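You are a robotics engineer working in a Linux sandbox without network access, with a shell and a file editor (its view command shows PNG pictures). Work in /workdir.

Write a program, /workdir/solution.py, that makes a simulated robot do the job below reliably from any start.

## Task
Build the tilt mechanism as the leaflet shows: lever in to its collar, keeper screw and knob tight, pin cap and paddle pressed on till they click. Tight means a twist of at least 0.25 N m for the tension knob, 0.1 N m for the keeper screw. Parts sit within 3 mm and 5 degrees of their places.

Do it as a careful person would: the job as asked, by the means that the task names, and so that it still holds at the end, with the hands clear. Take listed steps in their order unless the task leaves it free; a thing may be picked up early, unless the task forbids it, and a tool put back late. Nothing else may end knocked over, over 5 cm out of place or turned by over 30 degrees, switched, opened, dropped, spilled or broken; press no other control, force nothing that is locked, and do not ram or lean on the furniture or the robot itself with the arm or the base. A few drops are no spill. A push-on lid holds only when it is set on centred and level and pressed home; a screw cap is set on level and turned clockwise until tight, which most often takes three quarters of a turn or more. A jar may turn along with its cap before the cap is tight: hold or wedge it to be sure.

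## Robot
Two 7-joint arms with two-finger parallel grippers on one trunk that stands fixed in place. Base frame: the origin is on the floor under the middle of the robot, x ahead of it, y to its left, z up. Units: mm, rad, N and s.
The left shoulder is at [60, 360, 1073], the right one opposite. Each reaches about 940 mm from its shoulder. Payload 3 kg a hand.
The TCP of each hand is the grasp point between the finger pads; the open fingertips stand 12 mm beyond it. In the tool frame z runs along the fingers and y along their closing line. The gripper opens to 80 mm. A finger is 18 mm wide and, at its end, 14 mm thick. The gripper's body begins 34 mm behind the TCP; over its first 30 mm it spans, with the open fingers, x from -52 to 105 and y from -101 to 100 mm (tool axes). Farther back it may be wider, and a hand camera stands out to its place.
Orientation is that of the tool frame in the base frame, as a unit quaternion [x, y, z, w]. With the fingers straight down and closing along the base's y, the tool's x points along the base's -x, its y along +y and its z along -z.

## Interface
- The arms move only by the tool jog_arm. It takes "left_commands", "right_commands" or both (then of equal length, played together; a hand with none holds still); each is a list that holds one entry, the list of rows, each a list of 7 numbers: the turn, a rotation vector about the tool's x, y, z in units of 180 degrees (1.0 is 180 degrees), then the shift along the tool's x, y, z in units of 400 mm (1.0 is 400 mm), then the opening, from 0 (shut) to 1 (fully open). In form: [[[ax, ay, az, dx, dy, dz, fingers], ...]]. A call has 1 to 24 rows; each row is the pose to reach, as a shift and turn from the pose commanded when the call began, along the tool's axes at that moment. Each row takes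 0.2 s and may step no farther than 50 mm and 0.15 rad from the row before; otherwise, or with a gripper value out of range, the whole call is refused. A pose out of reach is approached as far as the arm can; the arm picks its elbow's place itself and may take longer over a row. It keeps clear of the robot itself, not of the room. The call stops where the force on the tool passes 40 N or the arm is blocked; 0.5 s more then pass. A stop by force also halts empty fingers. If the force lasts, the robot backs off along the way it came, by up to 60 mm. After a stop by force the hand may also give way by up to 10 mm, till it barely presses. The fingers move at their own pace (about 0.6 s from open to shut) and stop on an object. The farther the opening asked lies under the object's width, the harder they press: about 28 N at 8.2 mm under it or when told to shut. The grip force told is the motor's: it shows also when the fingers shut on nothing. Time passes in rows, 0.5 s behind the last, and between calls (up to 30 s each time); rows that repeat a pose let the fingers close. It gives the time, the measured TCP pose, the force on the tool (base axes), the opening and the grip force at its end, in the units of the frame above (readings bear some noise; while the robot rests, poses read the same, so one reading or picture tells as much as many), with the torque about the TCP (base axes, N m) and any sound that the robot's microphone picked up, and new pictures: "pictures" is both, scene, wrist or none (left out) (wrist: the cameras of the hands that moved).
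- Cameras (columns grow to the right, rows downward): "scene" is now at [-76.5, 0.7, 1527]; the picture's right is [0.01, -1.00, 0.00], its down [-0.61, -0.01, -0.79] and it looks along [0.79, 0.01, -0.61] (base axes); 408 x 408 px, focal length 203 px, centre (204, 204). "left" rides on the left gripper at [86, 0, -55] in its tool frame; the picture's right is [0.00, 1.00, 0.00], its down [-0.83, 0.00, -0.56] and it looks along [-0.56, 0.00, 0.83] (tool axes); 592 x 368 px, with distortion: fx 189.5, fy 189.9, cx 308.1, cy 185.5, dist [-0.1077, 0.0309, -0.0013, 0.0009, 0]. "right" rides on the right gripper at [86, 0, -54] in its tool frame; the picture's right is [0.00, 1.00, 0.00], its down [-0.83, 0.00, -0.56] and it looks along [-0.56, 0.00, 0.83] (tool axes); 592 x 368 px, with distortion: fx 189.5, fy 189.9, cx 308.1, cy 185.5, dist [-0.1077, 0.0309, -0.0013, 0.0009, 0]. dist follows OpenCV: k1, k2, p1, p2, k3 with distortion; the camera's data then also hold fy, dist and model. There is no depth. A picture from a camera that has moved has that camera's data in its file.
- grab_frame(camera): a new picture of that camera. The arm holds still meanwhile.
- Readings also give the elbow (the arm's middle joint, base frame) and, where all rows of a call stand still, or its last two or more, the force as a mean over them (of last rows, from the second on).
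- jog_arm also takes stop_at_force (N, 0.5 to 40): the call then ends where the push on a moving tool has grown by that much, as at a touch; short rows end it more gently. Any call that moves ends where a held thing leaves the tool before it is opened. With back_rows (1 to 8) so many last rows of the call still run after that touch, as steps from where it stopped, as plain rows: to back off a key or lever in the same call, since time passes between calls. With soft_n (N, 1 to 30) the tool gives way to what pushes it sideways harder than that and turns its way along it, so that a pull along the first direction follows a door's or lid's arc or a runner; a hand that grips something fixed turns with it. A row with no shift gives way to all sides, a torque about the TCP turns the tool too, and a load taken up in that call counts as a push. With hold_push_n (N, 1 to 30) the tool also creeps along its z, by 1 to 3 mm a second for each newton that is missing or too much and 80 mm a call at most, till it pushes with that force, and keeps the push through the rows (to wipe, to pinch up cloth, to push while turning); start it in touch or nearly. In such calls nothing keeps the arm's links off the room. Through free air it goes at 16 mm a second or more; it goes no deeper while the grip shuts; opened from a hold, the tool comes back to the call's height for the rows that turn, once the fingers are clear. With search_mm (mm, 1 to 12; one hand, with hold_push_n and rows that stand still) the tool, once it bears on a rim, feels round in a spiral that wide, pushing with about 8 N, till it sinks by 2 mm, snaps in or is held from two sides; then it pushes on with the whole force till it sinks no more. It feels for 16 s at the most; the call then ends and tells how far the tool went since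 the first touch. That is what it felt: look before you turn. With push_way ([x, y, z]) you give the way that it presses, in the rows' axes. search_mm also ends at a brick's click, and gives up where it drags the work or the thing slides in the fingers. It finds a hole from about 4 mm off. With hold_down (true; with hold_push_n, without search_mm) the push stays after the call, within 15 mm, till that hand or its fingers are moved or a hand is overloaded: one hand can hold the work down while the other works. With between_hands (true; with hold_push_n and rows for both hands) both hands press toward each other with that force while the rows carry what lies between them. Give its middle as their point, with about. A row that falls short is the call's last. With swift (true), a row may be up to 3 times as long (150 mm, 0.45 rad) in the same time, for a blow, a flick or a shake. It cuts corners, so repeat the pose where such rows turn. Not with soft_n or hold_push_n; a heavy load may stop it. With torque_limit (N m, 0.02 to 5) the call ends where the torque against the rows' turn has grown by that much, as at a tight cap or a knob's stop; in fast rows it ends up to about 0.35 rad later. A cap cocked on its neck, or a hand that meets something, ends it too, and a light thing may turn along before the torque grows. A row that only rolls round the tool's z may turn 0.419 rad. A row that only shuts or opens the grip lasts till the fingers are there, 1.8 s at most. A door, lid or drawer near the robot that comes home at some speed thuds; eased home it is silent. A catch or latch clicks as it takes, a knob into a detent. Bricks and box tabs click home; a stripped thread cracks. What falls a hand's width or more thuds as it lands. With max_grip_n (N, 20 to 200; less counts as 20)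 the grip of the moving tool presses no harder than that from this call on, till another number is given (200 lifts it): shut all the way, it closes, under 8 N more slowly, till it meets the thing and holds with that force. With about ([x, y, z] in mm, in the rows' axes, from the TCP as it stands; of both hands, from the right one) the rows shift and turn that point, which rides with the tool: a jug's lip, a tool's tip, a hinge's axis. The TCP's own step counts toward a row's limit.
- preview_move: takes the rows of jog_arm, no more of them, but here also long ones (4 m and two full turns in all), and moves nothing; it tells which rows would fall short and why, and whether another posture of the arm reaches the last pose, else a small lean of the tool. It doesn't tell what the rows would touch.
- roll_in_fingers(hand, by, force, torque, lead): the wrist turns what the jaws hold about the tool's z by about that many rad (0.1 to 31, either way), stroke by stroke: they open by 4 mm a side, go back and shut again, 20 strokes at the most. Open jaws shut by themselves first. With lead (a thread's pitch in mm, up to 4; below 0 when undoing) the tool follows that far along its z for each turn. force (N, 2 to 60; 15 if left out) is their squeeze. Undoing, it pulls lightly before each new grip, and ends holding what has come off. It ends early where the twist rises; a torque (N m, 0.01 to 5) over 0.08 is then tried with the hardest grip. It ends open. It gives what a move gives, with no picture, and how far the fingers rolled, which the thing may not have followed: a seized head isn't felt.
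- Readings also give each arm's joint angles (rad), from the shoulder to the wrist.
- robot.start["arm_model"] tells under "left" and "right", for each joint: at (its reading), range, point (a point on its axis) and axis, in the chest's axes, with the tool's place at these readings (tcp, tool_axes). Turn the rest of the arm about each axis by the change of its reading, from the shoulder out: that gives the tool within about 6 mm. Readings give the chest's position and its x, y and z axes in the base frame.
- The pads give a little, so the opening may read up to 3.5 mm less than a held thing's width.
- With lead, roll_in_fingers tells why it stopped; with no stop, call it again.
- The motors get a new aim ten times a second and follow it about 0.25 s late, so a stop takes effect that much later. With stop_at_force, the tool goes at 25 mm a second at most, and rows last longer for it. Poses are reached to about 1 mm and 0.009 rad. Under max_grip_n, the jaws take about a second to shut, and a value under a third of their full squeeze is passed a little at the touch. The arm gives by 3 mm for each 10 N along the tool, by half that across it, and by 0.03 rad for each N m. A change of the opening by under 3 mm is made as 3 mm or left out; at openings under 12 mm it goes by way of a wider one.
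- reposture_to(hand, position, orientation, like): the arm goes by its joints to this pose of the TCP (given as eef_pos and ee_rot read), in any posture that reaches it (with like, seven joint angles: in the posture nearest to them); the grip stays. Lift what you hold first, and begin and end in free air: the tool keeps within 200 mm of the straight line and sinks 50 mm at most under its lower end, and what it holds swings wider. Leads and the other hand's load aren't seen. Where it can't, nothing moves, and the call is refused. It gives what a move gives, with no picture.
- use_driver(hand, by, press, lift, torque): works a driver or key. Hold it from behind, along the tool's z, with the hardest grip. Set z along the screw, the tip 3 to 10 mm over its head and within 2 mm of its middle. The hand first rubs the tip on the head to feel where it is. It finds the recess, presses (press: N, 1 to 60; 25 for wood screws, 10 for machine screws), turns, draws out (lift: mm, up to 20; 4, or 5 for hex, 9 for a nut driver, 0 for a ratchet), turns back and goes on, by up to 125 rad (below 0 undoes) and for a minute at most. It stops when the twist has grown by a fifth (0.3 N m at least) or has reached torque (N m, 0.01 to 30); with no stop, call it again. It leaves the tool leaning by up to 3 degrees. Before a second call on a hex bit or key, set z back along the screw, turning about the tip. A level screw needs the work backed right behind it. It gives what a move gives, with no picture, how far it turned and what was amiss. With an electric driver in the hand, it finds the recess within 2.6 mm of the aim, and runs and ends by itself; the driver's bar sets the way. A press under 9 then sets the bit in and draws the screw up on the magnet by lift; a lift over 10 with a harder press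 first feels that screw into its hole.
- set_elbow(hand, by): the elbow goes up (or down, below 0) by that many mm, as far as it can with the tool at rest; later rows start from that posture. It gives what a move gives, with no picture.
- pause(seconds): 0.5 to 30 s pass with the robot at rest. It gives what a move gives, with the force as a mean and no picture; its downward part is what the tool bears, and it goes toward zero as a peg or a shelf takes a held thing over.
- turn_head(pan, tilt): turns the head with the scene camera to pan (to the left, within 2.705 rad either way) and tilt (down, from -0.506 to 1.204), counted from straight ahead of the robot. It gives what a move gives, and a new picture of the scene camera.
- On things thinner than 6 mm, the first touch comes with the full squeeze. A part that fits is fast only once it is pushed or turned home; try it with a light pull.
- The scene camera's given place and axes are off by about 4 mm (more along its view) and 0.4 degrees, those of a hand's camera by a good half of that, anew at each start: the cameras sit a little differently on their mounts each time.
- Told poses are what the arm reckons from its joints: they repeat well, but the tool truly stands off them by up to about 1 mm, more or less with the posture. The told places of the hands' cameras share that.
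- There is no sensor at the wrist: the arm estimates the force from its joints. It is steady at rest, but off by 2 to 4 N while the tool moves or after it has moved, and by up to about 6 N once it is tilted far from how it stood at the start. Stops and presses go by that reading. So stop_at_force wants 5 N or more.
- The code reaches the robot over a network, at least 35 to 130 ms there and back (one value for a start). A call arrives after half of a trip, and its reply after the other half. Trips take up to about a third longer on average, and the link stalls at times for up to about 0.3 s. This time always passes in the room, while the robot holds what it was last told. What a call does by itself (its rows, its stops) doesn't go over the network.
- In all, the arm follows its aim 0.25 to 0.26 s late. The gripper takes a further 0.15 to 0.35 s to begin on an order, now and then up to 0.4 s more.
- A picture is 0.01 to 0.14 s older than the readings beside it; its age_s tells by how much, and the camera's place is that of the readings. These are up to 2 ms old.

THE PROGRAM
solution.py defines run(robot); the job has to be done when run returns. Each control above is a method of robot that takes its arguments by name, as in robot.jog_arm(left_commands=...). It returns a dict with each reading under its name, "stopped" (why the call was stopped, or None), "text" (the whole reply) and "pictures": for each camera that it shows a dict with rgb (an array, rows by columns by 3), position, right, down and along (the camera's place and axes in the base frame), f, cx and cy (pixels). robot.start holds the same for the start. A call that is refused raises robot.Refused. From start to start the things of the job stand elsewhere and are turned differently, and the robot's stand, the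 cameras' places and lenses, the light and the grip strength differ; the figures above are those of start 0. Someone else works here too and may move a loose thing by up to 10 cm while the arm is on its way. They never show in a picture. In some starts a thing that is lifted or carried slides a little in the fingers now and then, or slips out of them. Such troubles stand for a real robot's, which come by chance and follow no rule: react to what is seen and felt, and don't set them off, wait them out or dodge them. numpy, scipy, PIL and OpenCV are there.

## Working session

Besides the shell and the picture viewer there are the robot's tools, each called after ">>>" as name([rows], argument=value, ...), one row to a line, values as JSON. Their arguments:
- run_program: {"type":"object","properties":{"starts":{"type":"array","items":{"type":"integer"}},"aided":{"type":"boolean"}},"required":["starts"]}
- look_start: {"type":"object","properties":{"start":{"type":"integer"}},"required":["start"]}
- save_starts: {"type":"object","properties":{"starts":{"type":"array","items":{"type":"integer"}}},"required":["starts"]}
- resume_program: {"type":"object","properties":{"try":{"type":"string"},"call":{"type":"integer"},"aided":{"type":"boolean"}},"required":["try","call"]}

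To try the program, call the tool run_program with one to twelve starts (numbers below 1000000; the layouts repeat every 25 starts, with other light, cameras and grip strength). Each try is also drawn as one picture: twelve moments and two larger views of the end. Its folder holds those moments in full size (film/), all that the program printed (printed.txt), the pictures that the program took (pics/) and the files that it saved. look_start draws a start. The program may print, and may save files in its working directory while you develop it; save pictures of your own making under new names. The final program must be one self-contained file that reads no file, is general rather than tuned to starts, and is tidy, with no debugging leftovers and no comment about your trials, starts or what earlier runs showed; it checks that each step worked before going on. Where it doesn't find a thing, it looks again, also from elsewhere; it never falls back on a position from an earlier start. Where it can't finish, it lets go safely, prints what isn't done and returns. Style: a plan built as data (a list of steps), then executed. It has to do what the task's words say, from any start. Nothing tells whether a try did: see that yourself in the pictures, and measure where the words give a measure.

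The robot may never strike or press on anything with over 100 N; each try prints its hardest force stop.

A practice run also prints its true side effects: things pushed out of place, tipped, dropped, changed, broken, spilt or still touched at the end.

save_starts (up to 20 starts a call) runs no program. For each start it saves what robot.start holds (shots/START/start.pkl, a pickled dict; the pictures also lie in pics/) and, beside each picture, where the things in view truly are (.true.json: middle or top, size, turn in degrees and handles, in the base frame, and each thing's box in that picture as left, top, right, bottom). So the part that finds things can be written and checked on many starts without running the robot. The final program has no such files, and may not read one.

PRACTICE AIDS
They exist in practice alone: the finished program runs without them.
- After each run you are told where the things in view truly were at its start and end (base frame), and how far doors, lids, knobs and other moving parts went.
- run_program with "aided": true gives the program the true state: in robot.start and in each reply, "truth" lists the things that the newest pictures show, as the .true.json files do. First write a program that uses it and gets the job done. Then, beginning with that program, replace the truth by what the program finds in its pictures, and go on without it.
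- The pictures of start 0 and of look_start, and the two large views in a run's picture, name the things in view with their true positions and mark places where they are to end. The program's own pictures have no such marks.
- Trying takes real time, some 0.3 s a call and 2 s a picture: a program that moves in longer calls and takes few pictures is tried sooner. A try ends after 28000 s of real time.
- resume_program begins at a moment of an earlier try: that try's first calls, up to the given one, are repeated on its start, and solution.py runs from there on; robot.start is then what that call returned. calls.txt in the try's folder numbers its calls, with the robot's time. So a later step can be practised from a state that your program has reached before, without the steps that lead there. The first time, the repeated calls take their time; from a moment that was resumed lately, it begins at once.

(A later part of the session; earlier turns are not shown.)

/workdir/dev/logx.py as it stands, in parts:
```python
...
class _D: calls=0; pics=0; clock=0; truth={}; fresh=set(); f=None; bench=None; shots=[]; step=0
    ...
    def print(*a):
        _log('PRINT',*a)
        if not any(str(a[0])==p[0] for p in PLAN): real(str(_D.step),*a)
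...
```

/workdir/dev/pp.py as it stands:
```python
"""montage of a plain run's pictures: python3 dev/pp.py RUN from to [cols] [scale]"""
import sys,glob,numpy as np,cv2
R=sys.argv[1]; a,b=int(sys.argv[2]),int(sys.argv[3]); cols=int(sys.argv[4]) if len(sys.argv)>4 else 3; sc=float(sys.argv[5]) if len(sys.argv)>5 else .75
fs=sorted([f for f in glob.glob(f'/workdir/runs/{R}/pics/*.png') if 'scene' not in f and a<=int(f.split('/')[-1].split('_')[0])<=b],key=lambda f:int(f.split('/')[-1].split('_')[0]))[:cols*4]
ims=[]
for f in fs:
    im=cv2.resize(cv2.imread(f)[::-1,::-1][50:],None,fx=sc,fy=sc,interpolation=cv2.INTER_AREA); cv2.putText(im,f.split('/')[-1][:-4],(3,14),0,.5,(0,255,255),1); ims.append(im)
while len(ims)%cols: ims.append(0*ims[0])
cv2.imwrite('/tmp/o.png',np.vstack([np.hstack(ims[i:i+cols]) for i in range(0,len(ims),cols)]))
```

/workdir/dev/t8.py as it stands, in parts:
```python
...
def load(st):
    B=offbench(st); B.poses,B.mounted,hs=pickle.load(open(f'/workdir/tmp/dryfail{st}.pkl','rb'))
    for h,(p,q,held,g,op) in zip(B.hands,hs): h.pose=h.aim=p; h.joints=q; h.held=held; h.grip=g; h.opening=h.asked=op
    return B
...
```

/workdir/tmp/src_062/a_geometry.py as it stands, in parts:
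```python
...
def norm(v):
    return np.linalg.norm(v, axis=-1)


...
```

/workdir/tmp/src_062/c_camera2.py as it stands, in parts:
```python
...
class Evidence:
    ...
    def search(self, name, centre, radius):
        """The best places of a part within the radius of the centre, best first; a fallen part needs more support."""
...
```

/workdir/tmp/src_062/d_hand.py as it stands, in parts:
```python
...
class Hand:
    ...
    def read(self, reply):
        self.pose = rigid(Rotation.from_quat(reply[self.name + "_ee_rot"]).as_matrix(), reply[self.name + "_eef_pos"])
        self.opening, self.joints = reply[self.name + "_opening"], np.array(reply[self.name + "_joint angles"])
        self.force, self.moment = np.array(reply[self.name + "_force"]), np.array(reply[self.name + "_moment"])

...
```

```bash
cd /workdir; export OMP_NUM_THREADS=1; cat > dev/slips.py <<'E'
"""table of natural slips: python3 dev/slips.py RUN..."""
import glob,re,pickle,sys,numpy as np
for run in sys.argv[1:]:
  for f in sorted(glob.glob(f'/workdir/runs/{run}_start*/log.txt')):
    ls=open(f,errors='ignore').read().splitlines(); d=f[:-8]
    cs=[int(x[-8:-4]) for x in sorted(glob.glob(d+'/shots/*.pkl'))]
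    name=None
    for i,l in enumerate(ls):
        m=re.search(r'PICK (gas lift|\w+) ',l)
        if m: name=m[1]
        if 'STOP:' in l and 'held thing' in l or 'DROPPED' in l:
            c=int(l.split()[0]); k=i
            while ' p [' not in ls[k]: k-=1
            p=np.array(eval(re.search(r' p (\[[^]]*\])',ls[k])[1])); where='>'.join(ls[k].split()[-1].split('>')[-3:])
            t=None
            for cc in [x for x in cs if x>c][:14]:
                s=pickle.load(open(d+'/shots/%04d.pkl'%cc,'rb'))
                if name in s['fresh']: t=s['truth'][name]; break
            n=0
            for x in ls[i+2:]:
                if 'INSERTED '+name in x or '==== STEP' in x and name=='plate' and 'calib' in x: break
                n+='TROUBLE' in x
            print(d.split('/')[-1][:3]+'/'+d.split('start')[-1],name,p.round().astype(int),where,'->',None if t is None else (np.array(t['centre']).round().astype(int),'tilt %d'%t.get('tilt',0),'d %d'%np.linalg.norm((t['centre']-p)[:2])),'troubles',n)
E
python3 dev/slips.py 038 048 058 060 063 | sed 's/array//; s/  */ /g' | cut -c1-140
```

```text
038/29 stop [670 546 868] approach>travel>follow -> (([723, 579, 747]), 'tilt 0', 'd 62') troubles 0
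038/29 sleeve [802 515 807] fetch>pick>pick -> (([801, 515, 767]), 'tilt 0', 'd 0') troubles 4
038/34 cap [ 772 -312 902] approach>travel>follow -> (([ 778, -373, 757]), 'tilt 90', 'd 61') troubles 0
048/38 screwdriver [ 837 -205 795] fetch>pick>pick -> (([ 834, -248, 764]), 'tilt 22', 'd 43') troubles 1
048/38 gas lift [ 688 -266 813] fetch>pick>pick -> (([ 685, -240, 777]), 'tilt 90', 'd 26') troubles 0
048/39 spring [852 265 836] approach>travel>follow -> (([864, 289, 769]), 'tilt 0', 'd 26') troubles 0
048/39 screwdriver [693 400 801] hand_over>travel>follow -> (([698, 322, 762]), 'tilt 79', 'd 77') troubles 0
048/42 washer [767 164 857] approach>travel>follow -> (([767, 208, 751]), 'tilt 0', 'd 43') troubles 0
048/42 screw [ 764 -406 787] fetch>pick>pick -> (([ 764, -401, 753]), 'tilt 76', 'd 5') troubles 1
048/42 screw [ 753 -360 876] approach>travel>follow -> (([ 754, -391, 753]), 'tilt 76', 'd 31') troubles 0
048/52 screwdriver [ 720 500 1030] view>park>follow -> (([622, 533, 764]), 'tilt 65', 'd 103') troubles 1
048/54 knob [674 467 838] approach>travel>follow -> (([651, 538, 770]), 'tilt 0', 'd 74') troubles 0
048/59 lever [627 -68 804] approach>travel>follow -> (([635, -72, 762]), 'tilt 95', 'd 9') troubles 0
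058/50 housing [886 268 919] approach>travel>follow -> (([884, 238, 787]), 'tilt 0', 'd 29') troubles 0
058/50 knob [797 383 872] approach>travel>follow -> (([794, 414, 770]), 'tilt 0', 'd 31') troubles 0
058/50 screwdriver [720 229 988] approach>travel>follow -> (([843, 265, 764]), 'tilt 0', 'd 128') troubles 1
058/50 screwdriver [740 247 795] fetch>pick>pick -> (([819, 250, 764]), 'tilt 0', 'd 79') troubles 0
058/55 screwdriver [ 839 -214 792] approach>travel>follow -> (([ 829, -249, 764]), 'tilt 22', 'd 36') troubles 0
058/61 stop [649 519 797] approach>travel>follow -> (([649, 519, 747]), 'tilt 0', 'd 0') troubles 0
058/61 lever [ 614 -178 817] approach>travel>follow -> (([ 616, -192, 767]), 'tilt 90', 'd 13') troubles 4
058/64 housing [718 541 918] approach>travel>follow -> (([722, 526, 778]), 'tilt 0', 'd 15') troubles 0
058/64 sleeve [651 525 797] approach>travel>follow -> (([647, 512, 758]), 'tilt 0', 'd 13') troubles 0
058/64 paddle [ 764 -223 888] approach>travel>follow -> (([ 749, -222, 757]), 'tilt 90', 'd 14') troubles 0
060/83 screwdriver [786 -77 862] hand_over>travel>follow -> (([ 792, -134, 761]), 'tilt 101', 'd 56') troubles 0
060/93 sleeve [723 256 826] approach>travel>follow -> (([693, 259, 767]), 'tilt 0', 'd 30') troubles 0
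063/100 housing [886 269 902] approach>travel>follow -> (([883, 235, 787]), 'tilt 0', 'd 34') troubles 1
063/102 sleeve [752 276 876] approach>travel>follow -> (([746, 306, 767]), 'tilt 0', 'd 30') troubles 0
063/102 screw [ 603 -335 853] approach>travel>follow -> (([ 596, -335, 748]), 'tilt 28', 'd 6') troubles 0
063/106 washer [764 177 858] approach>travel>follow -> (([765, 201, 751]), 'tilt 0', 'd 24') troubles 0
063/108 plate [817 133 830] fetch>pick>pick -> (([820, 135, 790]), 'tilt 0', 'd 3') troubles 0
063/109 spring [792 256 837] approach>travel>follow -> (([800, 309, 769]), 'tilt 0', 'd 53') troubles 0
063/110 sleeve [694 351 876] approach>travel>follow -> (([689, 388, 767]), 'tilt 0', 'd 37') troubles 0
063/20 cap [706 47 878] approach>travel>follow -> (([738, -18, 757]), 'tilt 0', 'd 72') troubles 0
```

```bash
cd /workdir; ls runs/061_start102/pics | tail -30 | tr '\n' ' '; tail -3 runs/061_start102/calls.txt; ls runs/061_start102; python3 - <<'E'
import glob,json
fs=sorted(glob.glob('/workdir/runs/061_start102/pics/*left.json'))
for f in fs[-26:]:
    d=json.load(open(f)); print(f[-13:-5],d['position'],d['along'])
E
```

```text
330_left.json 330_left.png 333_left.json 333_left.png 335_left.json 335_left.png 337_left.json 337_left.png 340_left.json 340_left.png 349_left.json 349_left.png 352_left.json 352_left.png 354_left.json 354_left.png 356_left.json 356_left.png 360_left.json 360_left.png 368_left.json 368_left.png 371_left.json 371_left.png 373_left.json 373_left.png 375_left.json 375_left.png 379_left.json 379_left.png 336 666.4 s jog_arm
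337 669.0 s jog_arm
338 672.6 s jog_arm
calls.txt
film
film.png
pics
printed.txt
solution.py
278_left [779.3, 302.2, 913.7] [0.13, -0.4639, -0.8763]
288_left [579.0, 153.7, 985.6] [0.566, 0.0065, -0.8244]
292_left [722.2, 240.3, 888.4] [0.5646, -0.0006, -0.8254]
294_left [789.0, 321.6, 888.5] [0.0955, -0.551, -0.829]
297_left [789.6, 188.2, 886.5] [0.1014, 0.5533, -0.8268]
300_left [803.3, 354.5, 889.2] [-0.0002, -0.5625, -0.8268]
309_left [579.8, 153.8, 986.4] [0.5623, 0.004, -0.8269]
312_left [723.2, 267.2, 885.6] [0.5658, -0.0028, -0.8246]
314_left [789.2, 347.4, 886.3] [0.1004, -0.5517, -0.8279]
317_left [793.4, 191.8, 886.1] [0.0994, 0.5533, -0.8271]
321_left [829.6, 346.3, 899.5] [-0.124, -0.4421, -0.8884]
330_left [579.5, 154.2, 986.2] [0.5659, 0.0005, -0.8245]
333_left [726.7, 271.8, 886.5] [0.5661, 0.0002, -0.8243]
335_left [793.7, 350.4, 887.0] [0.0961, -0.5549, -0.8264]
337_left [794.5, 192.1, 886.3] [0.0966, 0.5563, -0.8254]
340_left [798.5, 186.4, 889.1] [0.0534, 0.5614, -0.8257]
349_left [579.0, 155.6, 985.2] [0.5695, 0.001, -0.822]
352_left [725.8, 273.3, 885.3] [0.5656, 0.0002, -0.8246]
354_left [791.8, 352.8, 885.9] [0.0965, -0.5533, -0.8274]
356_left [793.9, 194.0, 886.5] [0.1, 0.5502, -0.829]
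360_left [778.6, 194.1, 889.3] [0.1956, 0.5246, -0.8286]
368_left [580.2, 154.5, 986.5] [0.561, 0.0004, -0.8278]
371_left [727.9, 273.5, 886.7] [0.5611, 0.0002, -0.8278]
373_left [794.1, 353.7, 886.1] [0.0983, -0.5514, -0.8284]
375_left [793.7, 190.2, 886.5] [0.1005, 0.5544, -0.8262]
379_left [785.8, 352.8, 888.6] [0.1462, -0.5395, -0.8292]
```

```bash
cd /workdir; python3 dev/pp.py 061_start102 290 322 3 1.0
```

```text
(no output)
```

View /tmp/o.png

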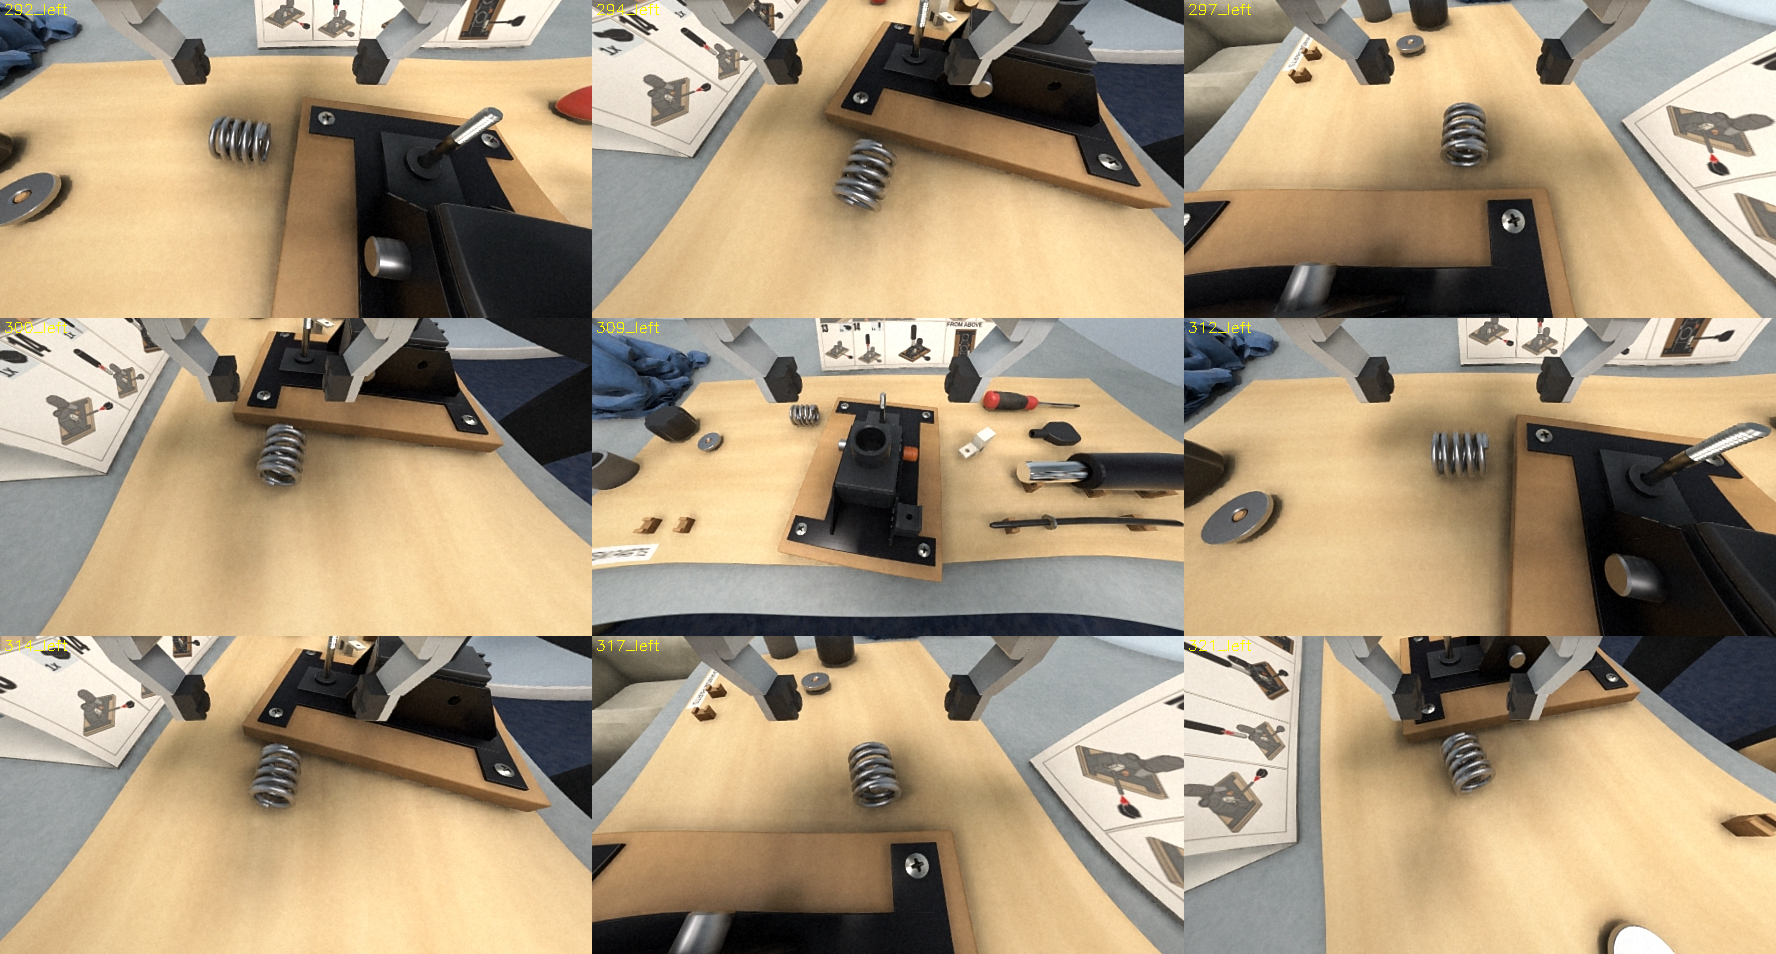

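```bash
cd /workdir; python3 - <<'E'
import glob,json
for r in ('105','100'):
  fs=sorted(glob.glob(f'/workdir/runs/061_start{r}/pics/*t.json'),key=lambda f:int(f.split('/')[-1].split('_')[0]))
  print(r,len(fs))
  t=[(int(f.split('/')[-1].split('_')[0]),f.split('_')[-1][0],json.load(open(f))) for f in fs]
  a=[x for x in t if (780<x[0]<830 if r=='105' else 440<x[0]<500)]
  print(' '.join('%d%s(%d,%d,%d)'%(n,h,*d['position']) for n,h,d in a))
E
```

```text
105 349
783l(721,575,947) 786l(735,712,895) 789l(547,583,918) 791l(673,512,919) 794r(534,25,984) 797r(677,-303,889) 799r(790,-324,889) 801r(817,-369,895) 803r(690,-342,919) 805r(721,-279,919) 807r(814,-391,919) 809r(699,-375,919) 811r(558,-350,919) 813r(726,-191,894) 815r(702,-50,895) 817r(539,-136,919) 819r(665,-208,919) 821r(726,-421,919) 823r(775,-557,919) 825r(698,-555,920) 828r(661,-348,919)
100 365
445r(601,-53,930) 448r(624,-483,848) 452r(610,-458,849) 455r(630,-446,849) 460r(627,-548,859) 466r(547,-467,829) 474r(605,-504,848) 477r(625,-492,849) 481r(625,-529,848) 485r(539,-558,857) 496r(600,-53,929) 499r(615,-154,854)
```

```bash
cd /workdir; python3 dev/pp.py 061_start105 794 816 3 1.0; cp /tmp/o.png /tmp/o1.png; python3 dev/pp.py 061_start100 474 515 3 1.0
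```

```text
(no output)
```

View /tmp/o1.png

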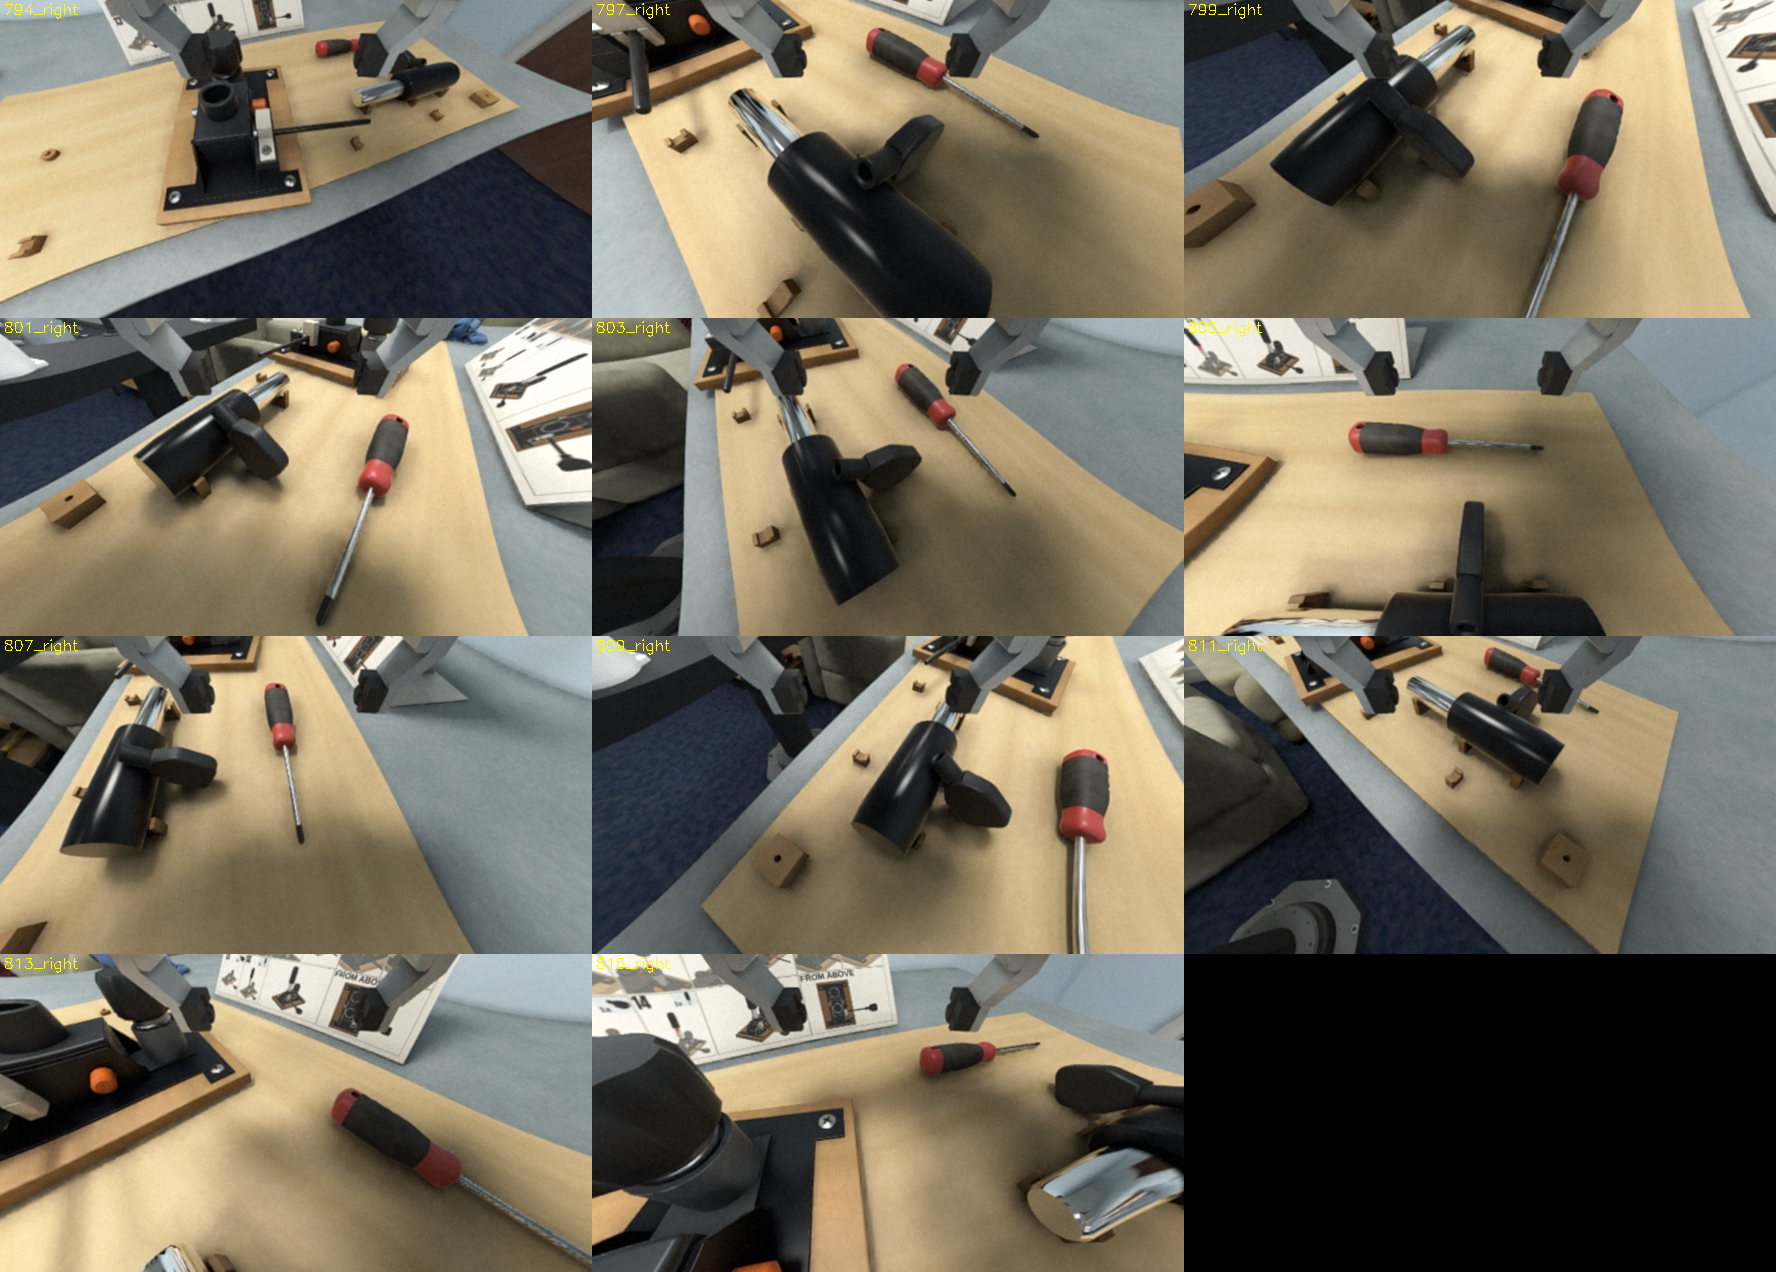

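View /tmp/o.png

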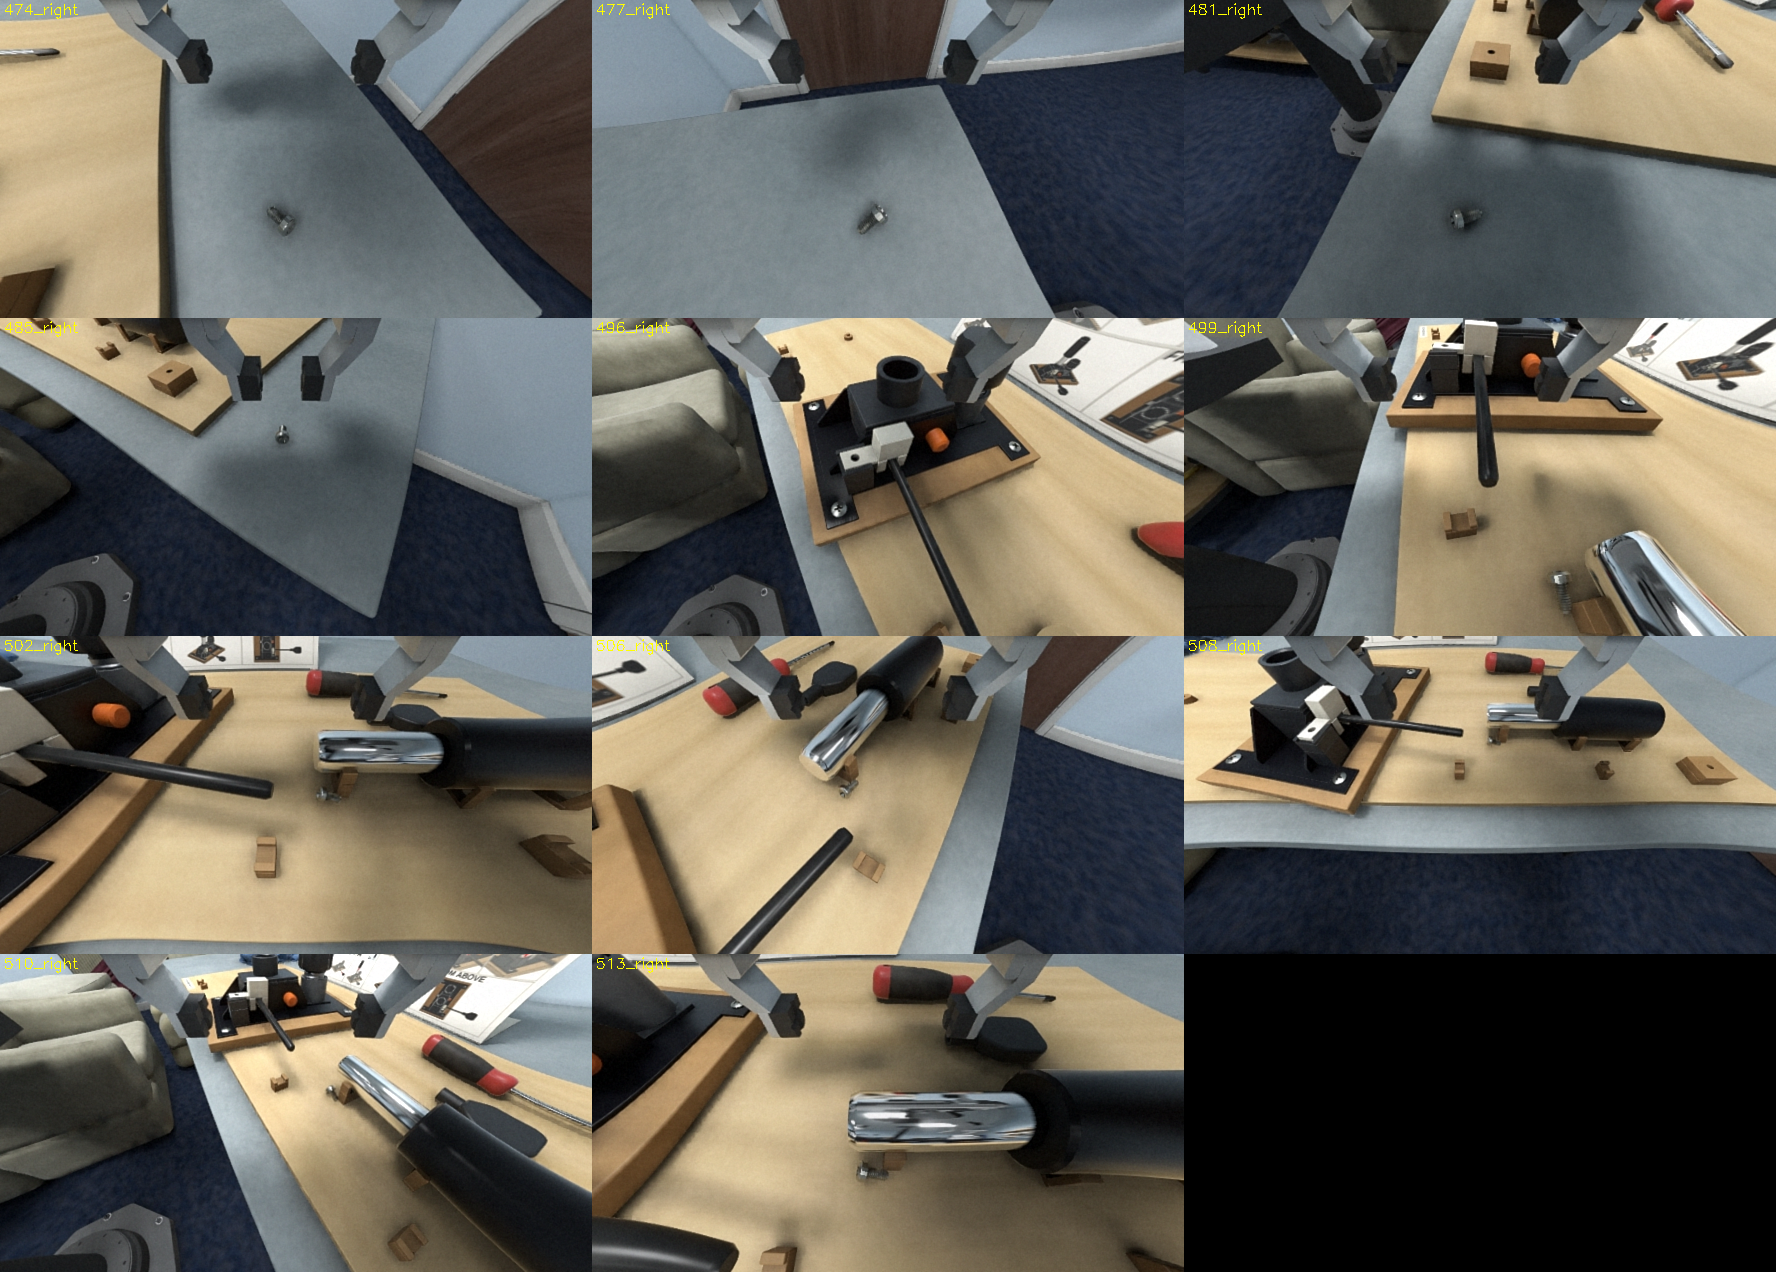

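```bash
cd /workdir; cat dev/mkset.py dev/evset.py dev/cmpset.py dev/base.py dev/drop.py; ls runs/061_start20/pics | tail -12 | tr '\n' ' '; uniq -c runs/061_start20/printed.txt | cut -c1-150
```

```text
"""collect the searches of locate(): tmp/set.pkl"""
exec(open('/workdir/dev/ls.py').read())
out=[]
for f in sorted(glob.glob('runs/0[3-9]*/log.txt')):
    R=f.split('/')[1]; looks=[]
    if not os.path.isdir(f'runs/{R}/shots'): continue
    for l in open(f,errors='ignore'):
        if ' LOOK ' in l: looks.append((int(l.split()[0]),l.split()[-1]))
        m=re.search(r'SEARCH (gas lift|\w+) ',l)
        if m and len(looks)>1 and all(w.endswith('locate>view') for _,w in looks[-2:]) and int(l.split()[0])==looks[-1][0]:
            cs=[c for c,_ in looks[-2:]]; n=m.group(1)
            try: S=[L(R,c) for c in cs]
            except Exception: continue
            if n not in S[-1].truth: continue
            # where the part is next seen
            p=TC(S[-1],n); t=S[-1].truth[n]
            if not any(n in s.fresh for s in S):
                for c in [c for c in calls(R) if c>cs[-1]][:60]:
                    s=L(R,c)
                    if n in s.fresh: p=TC(s,n); t=s.truth[n]; break
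            A=sum(np.eye(3)-np.outer(s.camera[:3,2],s.camera[:3,2]) for s in S); b=sum((np.eye(3)-np.outer(s.camera[:3,2],s.camera[:3,2]))@s.camera[:3,3] for s in S)
            centre=np.linalg.solve(A,b); centre[2]=749
            inside=np.abs(p-centre)[:2].max()<120 and p[2]>735
            where='absent' if not inside else 'table' if beyond(S[0].state['poses']['board'],p)>0 else 'board'
            out.append((R,cs,n,centre,p,where))
pickle.dump(out,open('tmp/set.pkl','wb'))
import collections
print(sorted(collections.Counter((w,n) for _,_,n,_,_,w in out).items()))
"""python3 dev/evset.py TAG [names] : replay the searches of tmp/set.pkl -> tmp/set_TAG.pkl"""
exec(open('/workdir/dev/ls.py').read())
tag=sys.argv[1]; names=sys.argv[2].split(',') if len(sys.argv)>2 else ['keeper','knob','sleeve','spring','pin','washer','housing','gas lift']
if os.path.exists(f'/tmp/{tag}.py'): exec(open(f'/tmp/{tag}.py').read())
S=[c for c in pickle.load(open('tmp/set.pkl','rb')) if c[2] in names]
seen=set(); res={}
for i,(R,cs,n,centre,p,where) in enumerate(S):
    key=(R[4:],n,*(centre//20).astype(int),*(p//10).astype(int))
    if key in seen or (where=='absent' and n not in('keeper','pin') and i%2): continue
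    seen.add(key)
    B=bench_at(R,cs[0]); B.poses.pop(n,None)
    fits=distinct(n,Evidence([L(R,c) for c in cs],B.board,B.things()).search(n,centre,120+SHAPES[n].size.max()/2))
    e=[norm(apply(f.pose,SHAPES[n].middle)-p) for f in fits]
    res[R,cs[-1],n,where]=(max([f.support for f,d in zip(fits,e) if d<12],default=0),max([f.support for f,d in zip(fits,e) if d>40],default=0))
pickle.dump(res,open(f'tmp/set_{tag}.pkl','wb'))
import pickle,sys,numpy as np
T=[pickle.load(open(f'/workdir/tmp/set_{t}.pkl','rb')) for t in sys.argv[1:]]
for w in('board','table','absent'):
  for n in sorted({k[2] for k in T[-1]}):
    ks=[k for k in T[-1] if k[2]==n and k[3]==w]
    if ks: print(w,n,len(ks),' || '.join((' '.join('%2d'%(100*t[k][0]) for k in ks)+' ' if w!='absent' else '')+'fp>.2:%d max %.2f'%(sum(t[k][1]>.2 for k in ks),max(t[k][1] for k in ks)) for t in T))
"""offline helpers: exec(open('dev/base.py').read())"""
import glob,json,pickle,os,re,time,sys
exec(''.join(open(f).read() for f in sorted(glob.glob('/workdir/src/*.py'))))
np.set_printoptions(precision=1,suppress=True,linewidth=170)
NAMES={'mechanism plate':'plate','rubber stop':'stop','rocker housing':'housing','pivot pin':'pin','tension spring':'spring','spring sleeve':'sleeve','spring washer':'washer','height lever':'lever','lever keeper':'keeper','short gas lift':'gas lift','pin cap':'cap','tension knob':'knob','height paddle':'paddle','cross screwdriver':'screwdriver','keeper screw':'screw'}
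def offtruth(st):
    t={}
    for f in glob.glob(f'/workdir/shots/{st}/pics/*.true.json'):
        for x in json.load(open(f))['things']: t[NAMES.get(x['name'],x['name'])]=x
    for f in glob.glob(f'/workdir/runs/026_start{st}/survey.pkl'):
        for d in pickle.load(open(f,'rb')):
            for x in d['truth'] or []: t[NAMES.get(x['name'],x['name'])]=x
    return t
def world(st,seed=0):
    t=offtruth(st); rng=np.random.default_rng(st+100*seed)
    board=shift(t['pin']['centre'][0]+134,t['pin']['centre'][1]-321,749)
    W={'board':board,'surroundings':board}
    for n,x in t.items():
        if n not in PARTS: continue
        c=np.array(x['centre'],float); fl=shift(c[0],c[1],float(floor(board,c)))
        if PARTS[n].cradle is not None: W[n]=board@PARTS[n].cradle
        elif n in('plate','housing'): W[n]=fl@turn(Z,x['yaw']+90)
        elif n=='keeper': W[n]=fl@turn(Z,x['yaw']-90)
        elif n=='paddle': W[n]=fl@turn(Z,x['yaw']-180)@resting(n,*LYING)
        elif n=='screw': W[n]=fl@turn(Z,rng.uniform(0,360))@resting(n,*(INVERTED if x['tilt']>150 else (14,0)))
        elif x['tilt']>5:
            out=unit([beyond(board,c+a)-beyond(board,c) for a in np.eye(3)])
            W[n]=shift(c)@turn(np.cross(Z,out),x['tilt'])@shift(-SHAPES[n].middle)
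        else: W[n]=fl
    W['screwdriver']=board@shift(76,-250,0)@turn(Z,90)@resting('screwdriver',2.3,0)
    W.setdefault('screw',board@shift(38,-440,0)@turn(Z,rng.uniform(0,360))@resting("screw",14,0))
    W.setdefault('washer',board@PARTS['washer'].cradle)
    return W
def sethand(h,p):
    h.pose=h.aim=p; h.joints=h.arm.strain([p])[1][0]
def offbench(st,on=(),seed=0):
    class Rb: start=pickle.load(open(f'/workdir/shots/{st}/start.pkl','rb'))
    B=Bench(Rb); B.poses=world(st,seed)
    if on: B.poses['plate']=B.board@WORK
    for n in on:
        if n!='plate': del B.poses[n]; B.mounted[n]=SEATS[n]
    for h in B.hands: sethand(h,parked(h))
    return B
def why(B,h,tool,op,*but):
    c,q=h.arm.strain([tool]); sh=h.shape(op)
    print('strain',c,q.round(2).tolist(),'wrist',h.arm.links(q)[0][-1],'floor %.1f'%B.headroom(sh,tool),
          {n:round(g,1) for n in [*B.poses,*B.mounted] if n not in but and (g:=gap(sh,tool,apply(B.pose(n),SHAPES[n].cloud)))<15})


# ================================================================ DEV: deliberate drops to practise recovery
class _X: rng=None; done=set(); P=0.55; SEED=7
_pick3=pick
def _chance(B,key,p):
    if _X.rng is None: _X.rng=np.random.default_rng(int(abs(B.board[1,3])*1000)+_X.SEED)
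    first=key not in _X.done; _X.done.add(key)
    return first and _X.rng.random()<p
def _drop(B,h,high):
    r=_X.rng; name=h.held
    if high:
        top=shift(0,0,max(r.uniform(845,900)-h.aim[2,3],0))@h.aim
        h.feel(top,force=12,step=5)
        d=turn(Z,r.uniform(0,360))[:3,0]; d[0]*=.4
        tilted=about(top,top[:3,3],turn(turn(Z,r.uniform(0,360))[:3,0],r.uniform(0,30)))
        if B.room(h,tilted,B.cloud(h))>12: h.line(tilted)
        end=shift(60*d)@h.aim
        if B.room(h,end,B.cloud(h))<12: end=h.aim
    else: end=h.aim
    rows=[blend(h.aim,end,s) for s in (.25,.5,.75,1)]
    h.rows(rows,[min(h.grip.width+25,80)]*4); h.rows([h.aim]*3); h.fingers(h.grip.squeeze); h.lost=True
    _log('  DROPPED',name,_r(h.pose[:3,3]))
    raise Trouble('DROP '+name)
def pick(B,m):
    _pick3(B,m)
    if m.name!='plate' and _chance(B,m.name,_X.P): _drop(B,m.hand,True)
_true3=true_up
def true_up(B,h):
    ok=_true3(B,h)
    if _chance(B,'left driver',.5):
        if _X.rng.random()<.5: _drop(B,h,False)
        lay_driver(B,h); raise Trouble('DROP laid')
    return ok
381_left.json 381_left.png 384_right.json 384_right.png 386_right.json 386_right.png 389_right.json 389_right.png 391_right.json 391_right.png 393_right.json 393_right.png       1 find the parts
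      1 bring the plate within reach of both hands
      1   trouble: the left hand did not get through: stopped in row 9 (left hand): the held thing left the tool; the commanded pose is now the measur
      1 bring the plate within reach of both hands
      1 calibrate the hand cameras on the plate
      1 set the rubber stop on its peg
      1 lower the housing between the cheeks
      1 push the pivot pin through
      1   trouble: there is no way to take the pin
      1 push the pivot pin through
      1   trouble: there is no way to take the pin
      1 push the pivot pin through
      1   trouble: there is no way to take the pin
      1 push the pivot pin through
      1   trouble: there is no way to take the pin
      1 push the pivot pin through
      1   trouble: there is no way to take the pin
      1 push the pivot pin through
      1   trouble: there is no way to take the pin
      1 push the pivot pin through
      1   trouble: there is no way to take the pin
      1 Not done: push the pivot pin through; press the pin cap on; set the spring over the stud; set the sleeve over the spring; lay the washer on th
```

```bash
cd /workdir; sed -n 1,245p src/a_geometry.py
```

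```text
"""Builds the chair tilt mechanism of the leaflet with two arms and their hand cameras.

Every part has a small solid model. The models are found in the pictures by their edges, they tell the
planner where a hand has room, and they give each part's seat on the plate. The job itself is the list
PLAN at the end of this file. Lengths are in mm, angles in degrees unless named otherwise; poses are 4 x 4.
"""
import copy
import itertools
import re
from contextlib import suppress
from dataclasses import dataclass, field, replace
from functools import cached_property

import cv2
import numpy as np
from scipy.spatial import cKDTree
from scipy.spatial.transform import Rotation


class Trouble(Exception):
    """Something did not go as planned; the step may be tried again."""


# ---------------------------------------------------------------- poses

X, Y, Z = np.eye(3)


def norm(v):
    return np.linalg.norm(v, axis=-1)


def unit(v):
    v = np.asarray(v, float)
    return v / np.maximum(norm(v), 1e-9)[..., None]


def shift(*v):
    pose = np.eye(4)
    pose[:3, 3] = np.ravel(v)
    return pose


def turn(axis, degrees):
    pose = np.eye(4)
    pose[:3, :3] = cv2.Rodrigues(unit(axis) * np.radians(degrees))[0]
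    return pose


def twist(v):
    """The pose that shifts by v[:3] and turns by the rotation vector v[3:]."""
    return shift(v[:3]) @ turn(v[3:], norm(v[3:]))


def rigid(rotation, origin):
    """A pose from a rotation matrix that may have been rounded."""
    pose = shift(origin)
    pose[:3, :3] = Rotation.from_matrix(rotation).as_matrix()
    return pose


def inv(pose):
    out = np.eye(4)
    out[:3, :3] = pose[:3, :3].T
    out[:3, 3] = -pose[:3, 3] @ pose[:3, :3]
    return out


def apply(pose, points):
    return np.asarray(points, float) @ pose[:3, :3].T + pose[:3, 3]


def rotvec(pose):
    return Rotation.from_matrix(pose[..., :3, :3]).as_rotvec(degrees=True)


def apart(a, b):
    """How far two poses differ; a degree counts as 1 mm."""
    return max(norm(a[:3, 3] - b[:3, 3]), norm(rotvec(inv(a) @ b)))


def heading(pose):
    return np.degrees(np.arctan2(pose[1, 0], pose[0, 0]))


def angle(a, b):
    return np.degrees(np.arccos(np.clip((unit(a) * unit(b)).sum(-1), -1, 1)))


def swing(a, b):
    """The least turn that takes direction a to direction b."""
    axis = np.cross(a, b)
    return turn(axis if norm(axis) > 1e-9 else frame(a)[:3, 0], angle(a, b))


def frame(z, origin=(0, 0, 0)):
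    """A pose whose z axis is the given direction and whose y axis is level."""
    z = unit(z)
    y = unit(np.cross(Z, z)) if abs(z[2]) < 0.9999 else Y
    pose = shift(origin)
    pose[:3, :3] = np.column_stack([np.cross(y, z), y, z])
    return pose


def about(pose, point, rotation):
    return shift(point) @ rotation @ shift(-np.asarray(point)) @ pose


def blend(a, b, share):
    v = rotvec(inv(a) @ b)
    pose = a @ turn(v, norm(v) * share)
    pose[:3, 3] = a[:3, 3] + share * (b[:3, 3] - a[:3, 3])
    return pose


DOWN = turn(Y, 180)


# ---------------------------------------------------------------- solid models

class Shape:
    """A union of convex solids, with the edges that a camera can see and a cloud of surface points."""

    def __init__(self, step=3.0):
        self.step = step
        self.solids, self.rods = [], []
        self.points = self.tangents = self.cloud = self.corners = np.zeros((0, 3))

    @property
    def middle(self):
        return (self.corners.min(0) + self.corners.max(0)) / 2

    @property
    def size(self):
        return np.ptp(self.corners, axis=0)

    def between(self, low, high):
        return self.cloud[(self.cloud[:, 2] >= low) & (self.cloud[:, 2] <= high)]

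    def _edge(self, points, tangents):
        self.points = np.vstack([self.points, points])
        self.tangents = np.vstack([self.tangents, np.broadcast_to(tangents, np.shape(points))])
        return self

    def line(self, a, b):
        a, b = np.array(a, float), np.array(b, float)
        n = int(norm(b - a) / self.step + 0.4)
        return self._edge(a + (b - a) * ((np.arange(n) + 0.5) / max(n, 1))[:, None], unit(b - a))

    def loop(self, corners):
        for i in range(len(corners)):
            self.line(corners[i - 1], corners[i])
        return self

    def ring(self, centre, axis, radius):
        u, v = frame(axis)[:3, :2].T
        n = max(12, int(2 * np.pi * radius / self.step) // 4 * 4)
        t = np.arange(n)[:, None] * 2 * np.pi / n
        return self._edge(centre + radius * (u * np.cos(t) + v * np.sin(t)), v * np.cos(t) - u * np.sin(t))

    def _solid(self, low, high, normals):
        """Adds the convex solid between two matching outlines."""
        corners = np.vstack([low, high])
        self.solids.append((normals, (corners @ normals.T).max(0)))
        self.corners = np.vstack([self.corners, corners])
        spans = lambda a, b, gap: np.linspace(a, b, int(np.max(norm(b - a)) / gap) + 2)
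        rims = [np.vstack([spans(c[i - 1], c[i], 4)[1:] for i in range(len(c))]) for c in (low, high)]
        if len(rims[0]) != len(rims[1]):
            rims = [low, high]
        caps = [spans(r[::2], r.mean(0) + 0 * r[::2], 8).reshape(-1, 3) for r in rims]
        walls = [spans(low, high, 4).reshape(-1, 3), spans(rims[0][::2], rims[1][::2], 8).reshape(-1, 3)]
        cloud = np.vstack([self.cloud, *rims, *walls, *caps])
        self.cloud = cloud[np.sort(np.unique(np.round(cloud / 3), axis=0, return_index=True)[1])]

    def prism(self, outline, low, high, axes=(0, 1, 2), edges=True):
        basis = np.eye(3)[list(axes)]
        a, b = (np.c_[np.array(outline, float), np.full(len(outline), h)] @ basis for h in (low, high))
        sides = unit(np.cross(np.roll(a, -1, 0) - a, basis[2]))
        sides *= np.sign(((a - a.mean(0)) * sides).sum(1))[:, None]
        self._solid(a, b, np.vstack([sides, basis[2], -basis[2]]))
        if edges:
            self.loop(a).loop(b)
            for p, q in zip(a, b):
                self.line(p, q)
        return self

    def box(self, x, y, z, edges=True):
        return self.prism([(x[0], y[0]), (x[1], y[0]), (x[1], y[1]), (x[0], y[1])], *z, edges=edges)

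    def rod(self, low, high, radius, top=None, at=(0, 0), rims=(True, True), edges=True):
        """A cylinder or cone along z."""
        top = radius if top is None else top
        a, b = np.array([*at, low], float), np.array([*at, high], float)
        t = np.arange(16)[:, None] * np.pi / 8
        out = X * np.cos(t) + Y * np.sin(t)
        sides = unit(np.c_[out[:, :2], np.full(16, (radius - top) / (high - low))])
        self._solid(a + out * radius, b + out * top, np.vstack([sides, Z, -Z]))
        if edges:
            self.rods.append((a, b, radius, top))
            for wanted, centre, r in zip(rims, (a, b), (radius, top)):
                if wanted:
                    self.ring(centre, Z, r)
        return self

    def turned(self, *profile):
        """A solid of revolution about z through the given (height, radius) pairs."""
        profile = [(profile[0][0], 0), *profile, (profile[-1][0], 0)]
        for before, (z0, r0), (z1, r1), after in zip(profile, profile[1:], profile[2:], profile[3:]):
            if z1 > z0:
                self.rod(z0, z1, r0, r1, rims=(before[0] == z0 and before[1] < r0, after[0] == z1 and after[1] < r1))
        return self

    def edges(self, eye):
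        """The edge points and their tangents that are seen from eye."""
        points, tangents = [self.points], [self.tangents]
        for a, b, r0, r1 in self.rods:
            n = int((b[2] - a[2]) / self.step + 0.4)
            toward = (eye - a) * (1, 1, 0)
            c = min(r0 / max(norm(toward), 1e-6), 1)
            share = ((np.arange(n) + 0.5) / max(n, 1))[:, None]
            for side in (1, -1):
                out = unit(toward) * c + side * np.cross(Z, unit(toward)) * np.sqrt(1 - c * c)
                points.append(a + (b - a) * share + out * (r0 + (r1 - r0) * share))
                tangents.append(np.tile(unit(b - a + out * (r1 - r0)), (n, 1)))
        points, tangents = np.vstack(points), np.vstack(tangents)
        seen = ~self.hides(points, eye, -0.2)
        return points[seen], tangents[seen]

    def hides(self, points, eye, grow):
        """Which points have a part of the shape between them and the eye."""
        def crosses(normals, offsets, points):
            rate = normals @ (eye - points).T
            t = ((offsets + grow)[:, None] - normals @ points.T) / np.where(np.abs(rate) < 1e-9, 1e-9, rate)
            return np.where(rate <= -1e-9, t, 0).max(0, initial=0) < np.where(rate > -1e-9, t, 1).min(0, initial=1)

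        if not self.solids:
            return np.zeros(len(points), bool)
        hidden = crosses(np.vstack([np.eye(3), -np.eye(3)]), np.r_[self.corners.max(0), -self.corners.min(0)], points)
        if hidden.any():
            hidden[hidden] = np.any([crosses(*solid, points[hidden]) for solid in self.solids], 0)
        return hidden

    def distance(self, points):
        """A lower bound of each point's distance from the shape, negative inside."""
        return np.min([(normals @ points.T - offsets[:, None]).max(0) for normals, offsets in self.solids], 0)
```

```bash
cd /workdir; python3 dev/pp.py 061_start20 360 382 3 1.0
```

```text
(no output)
```

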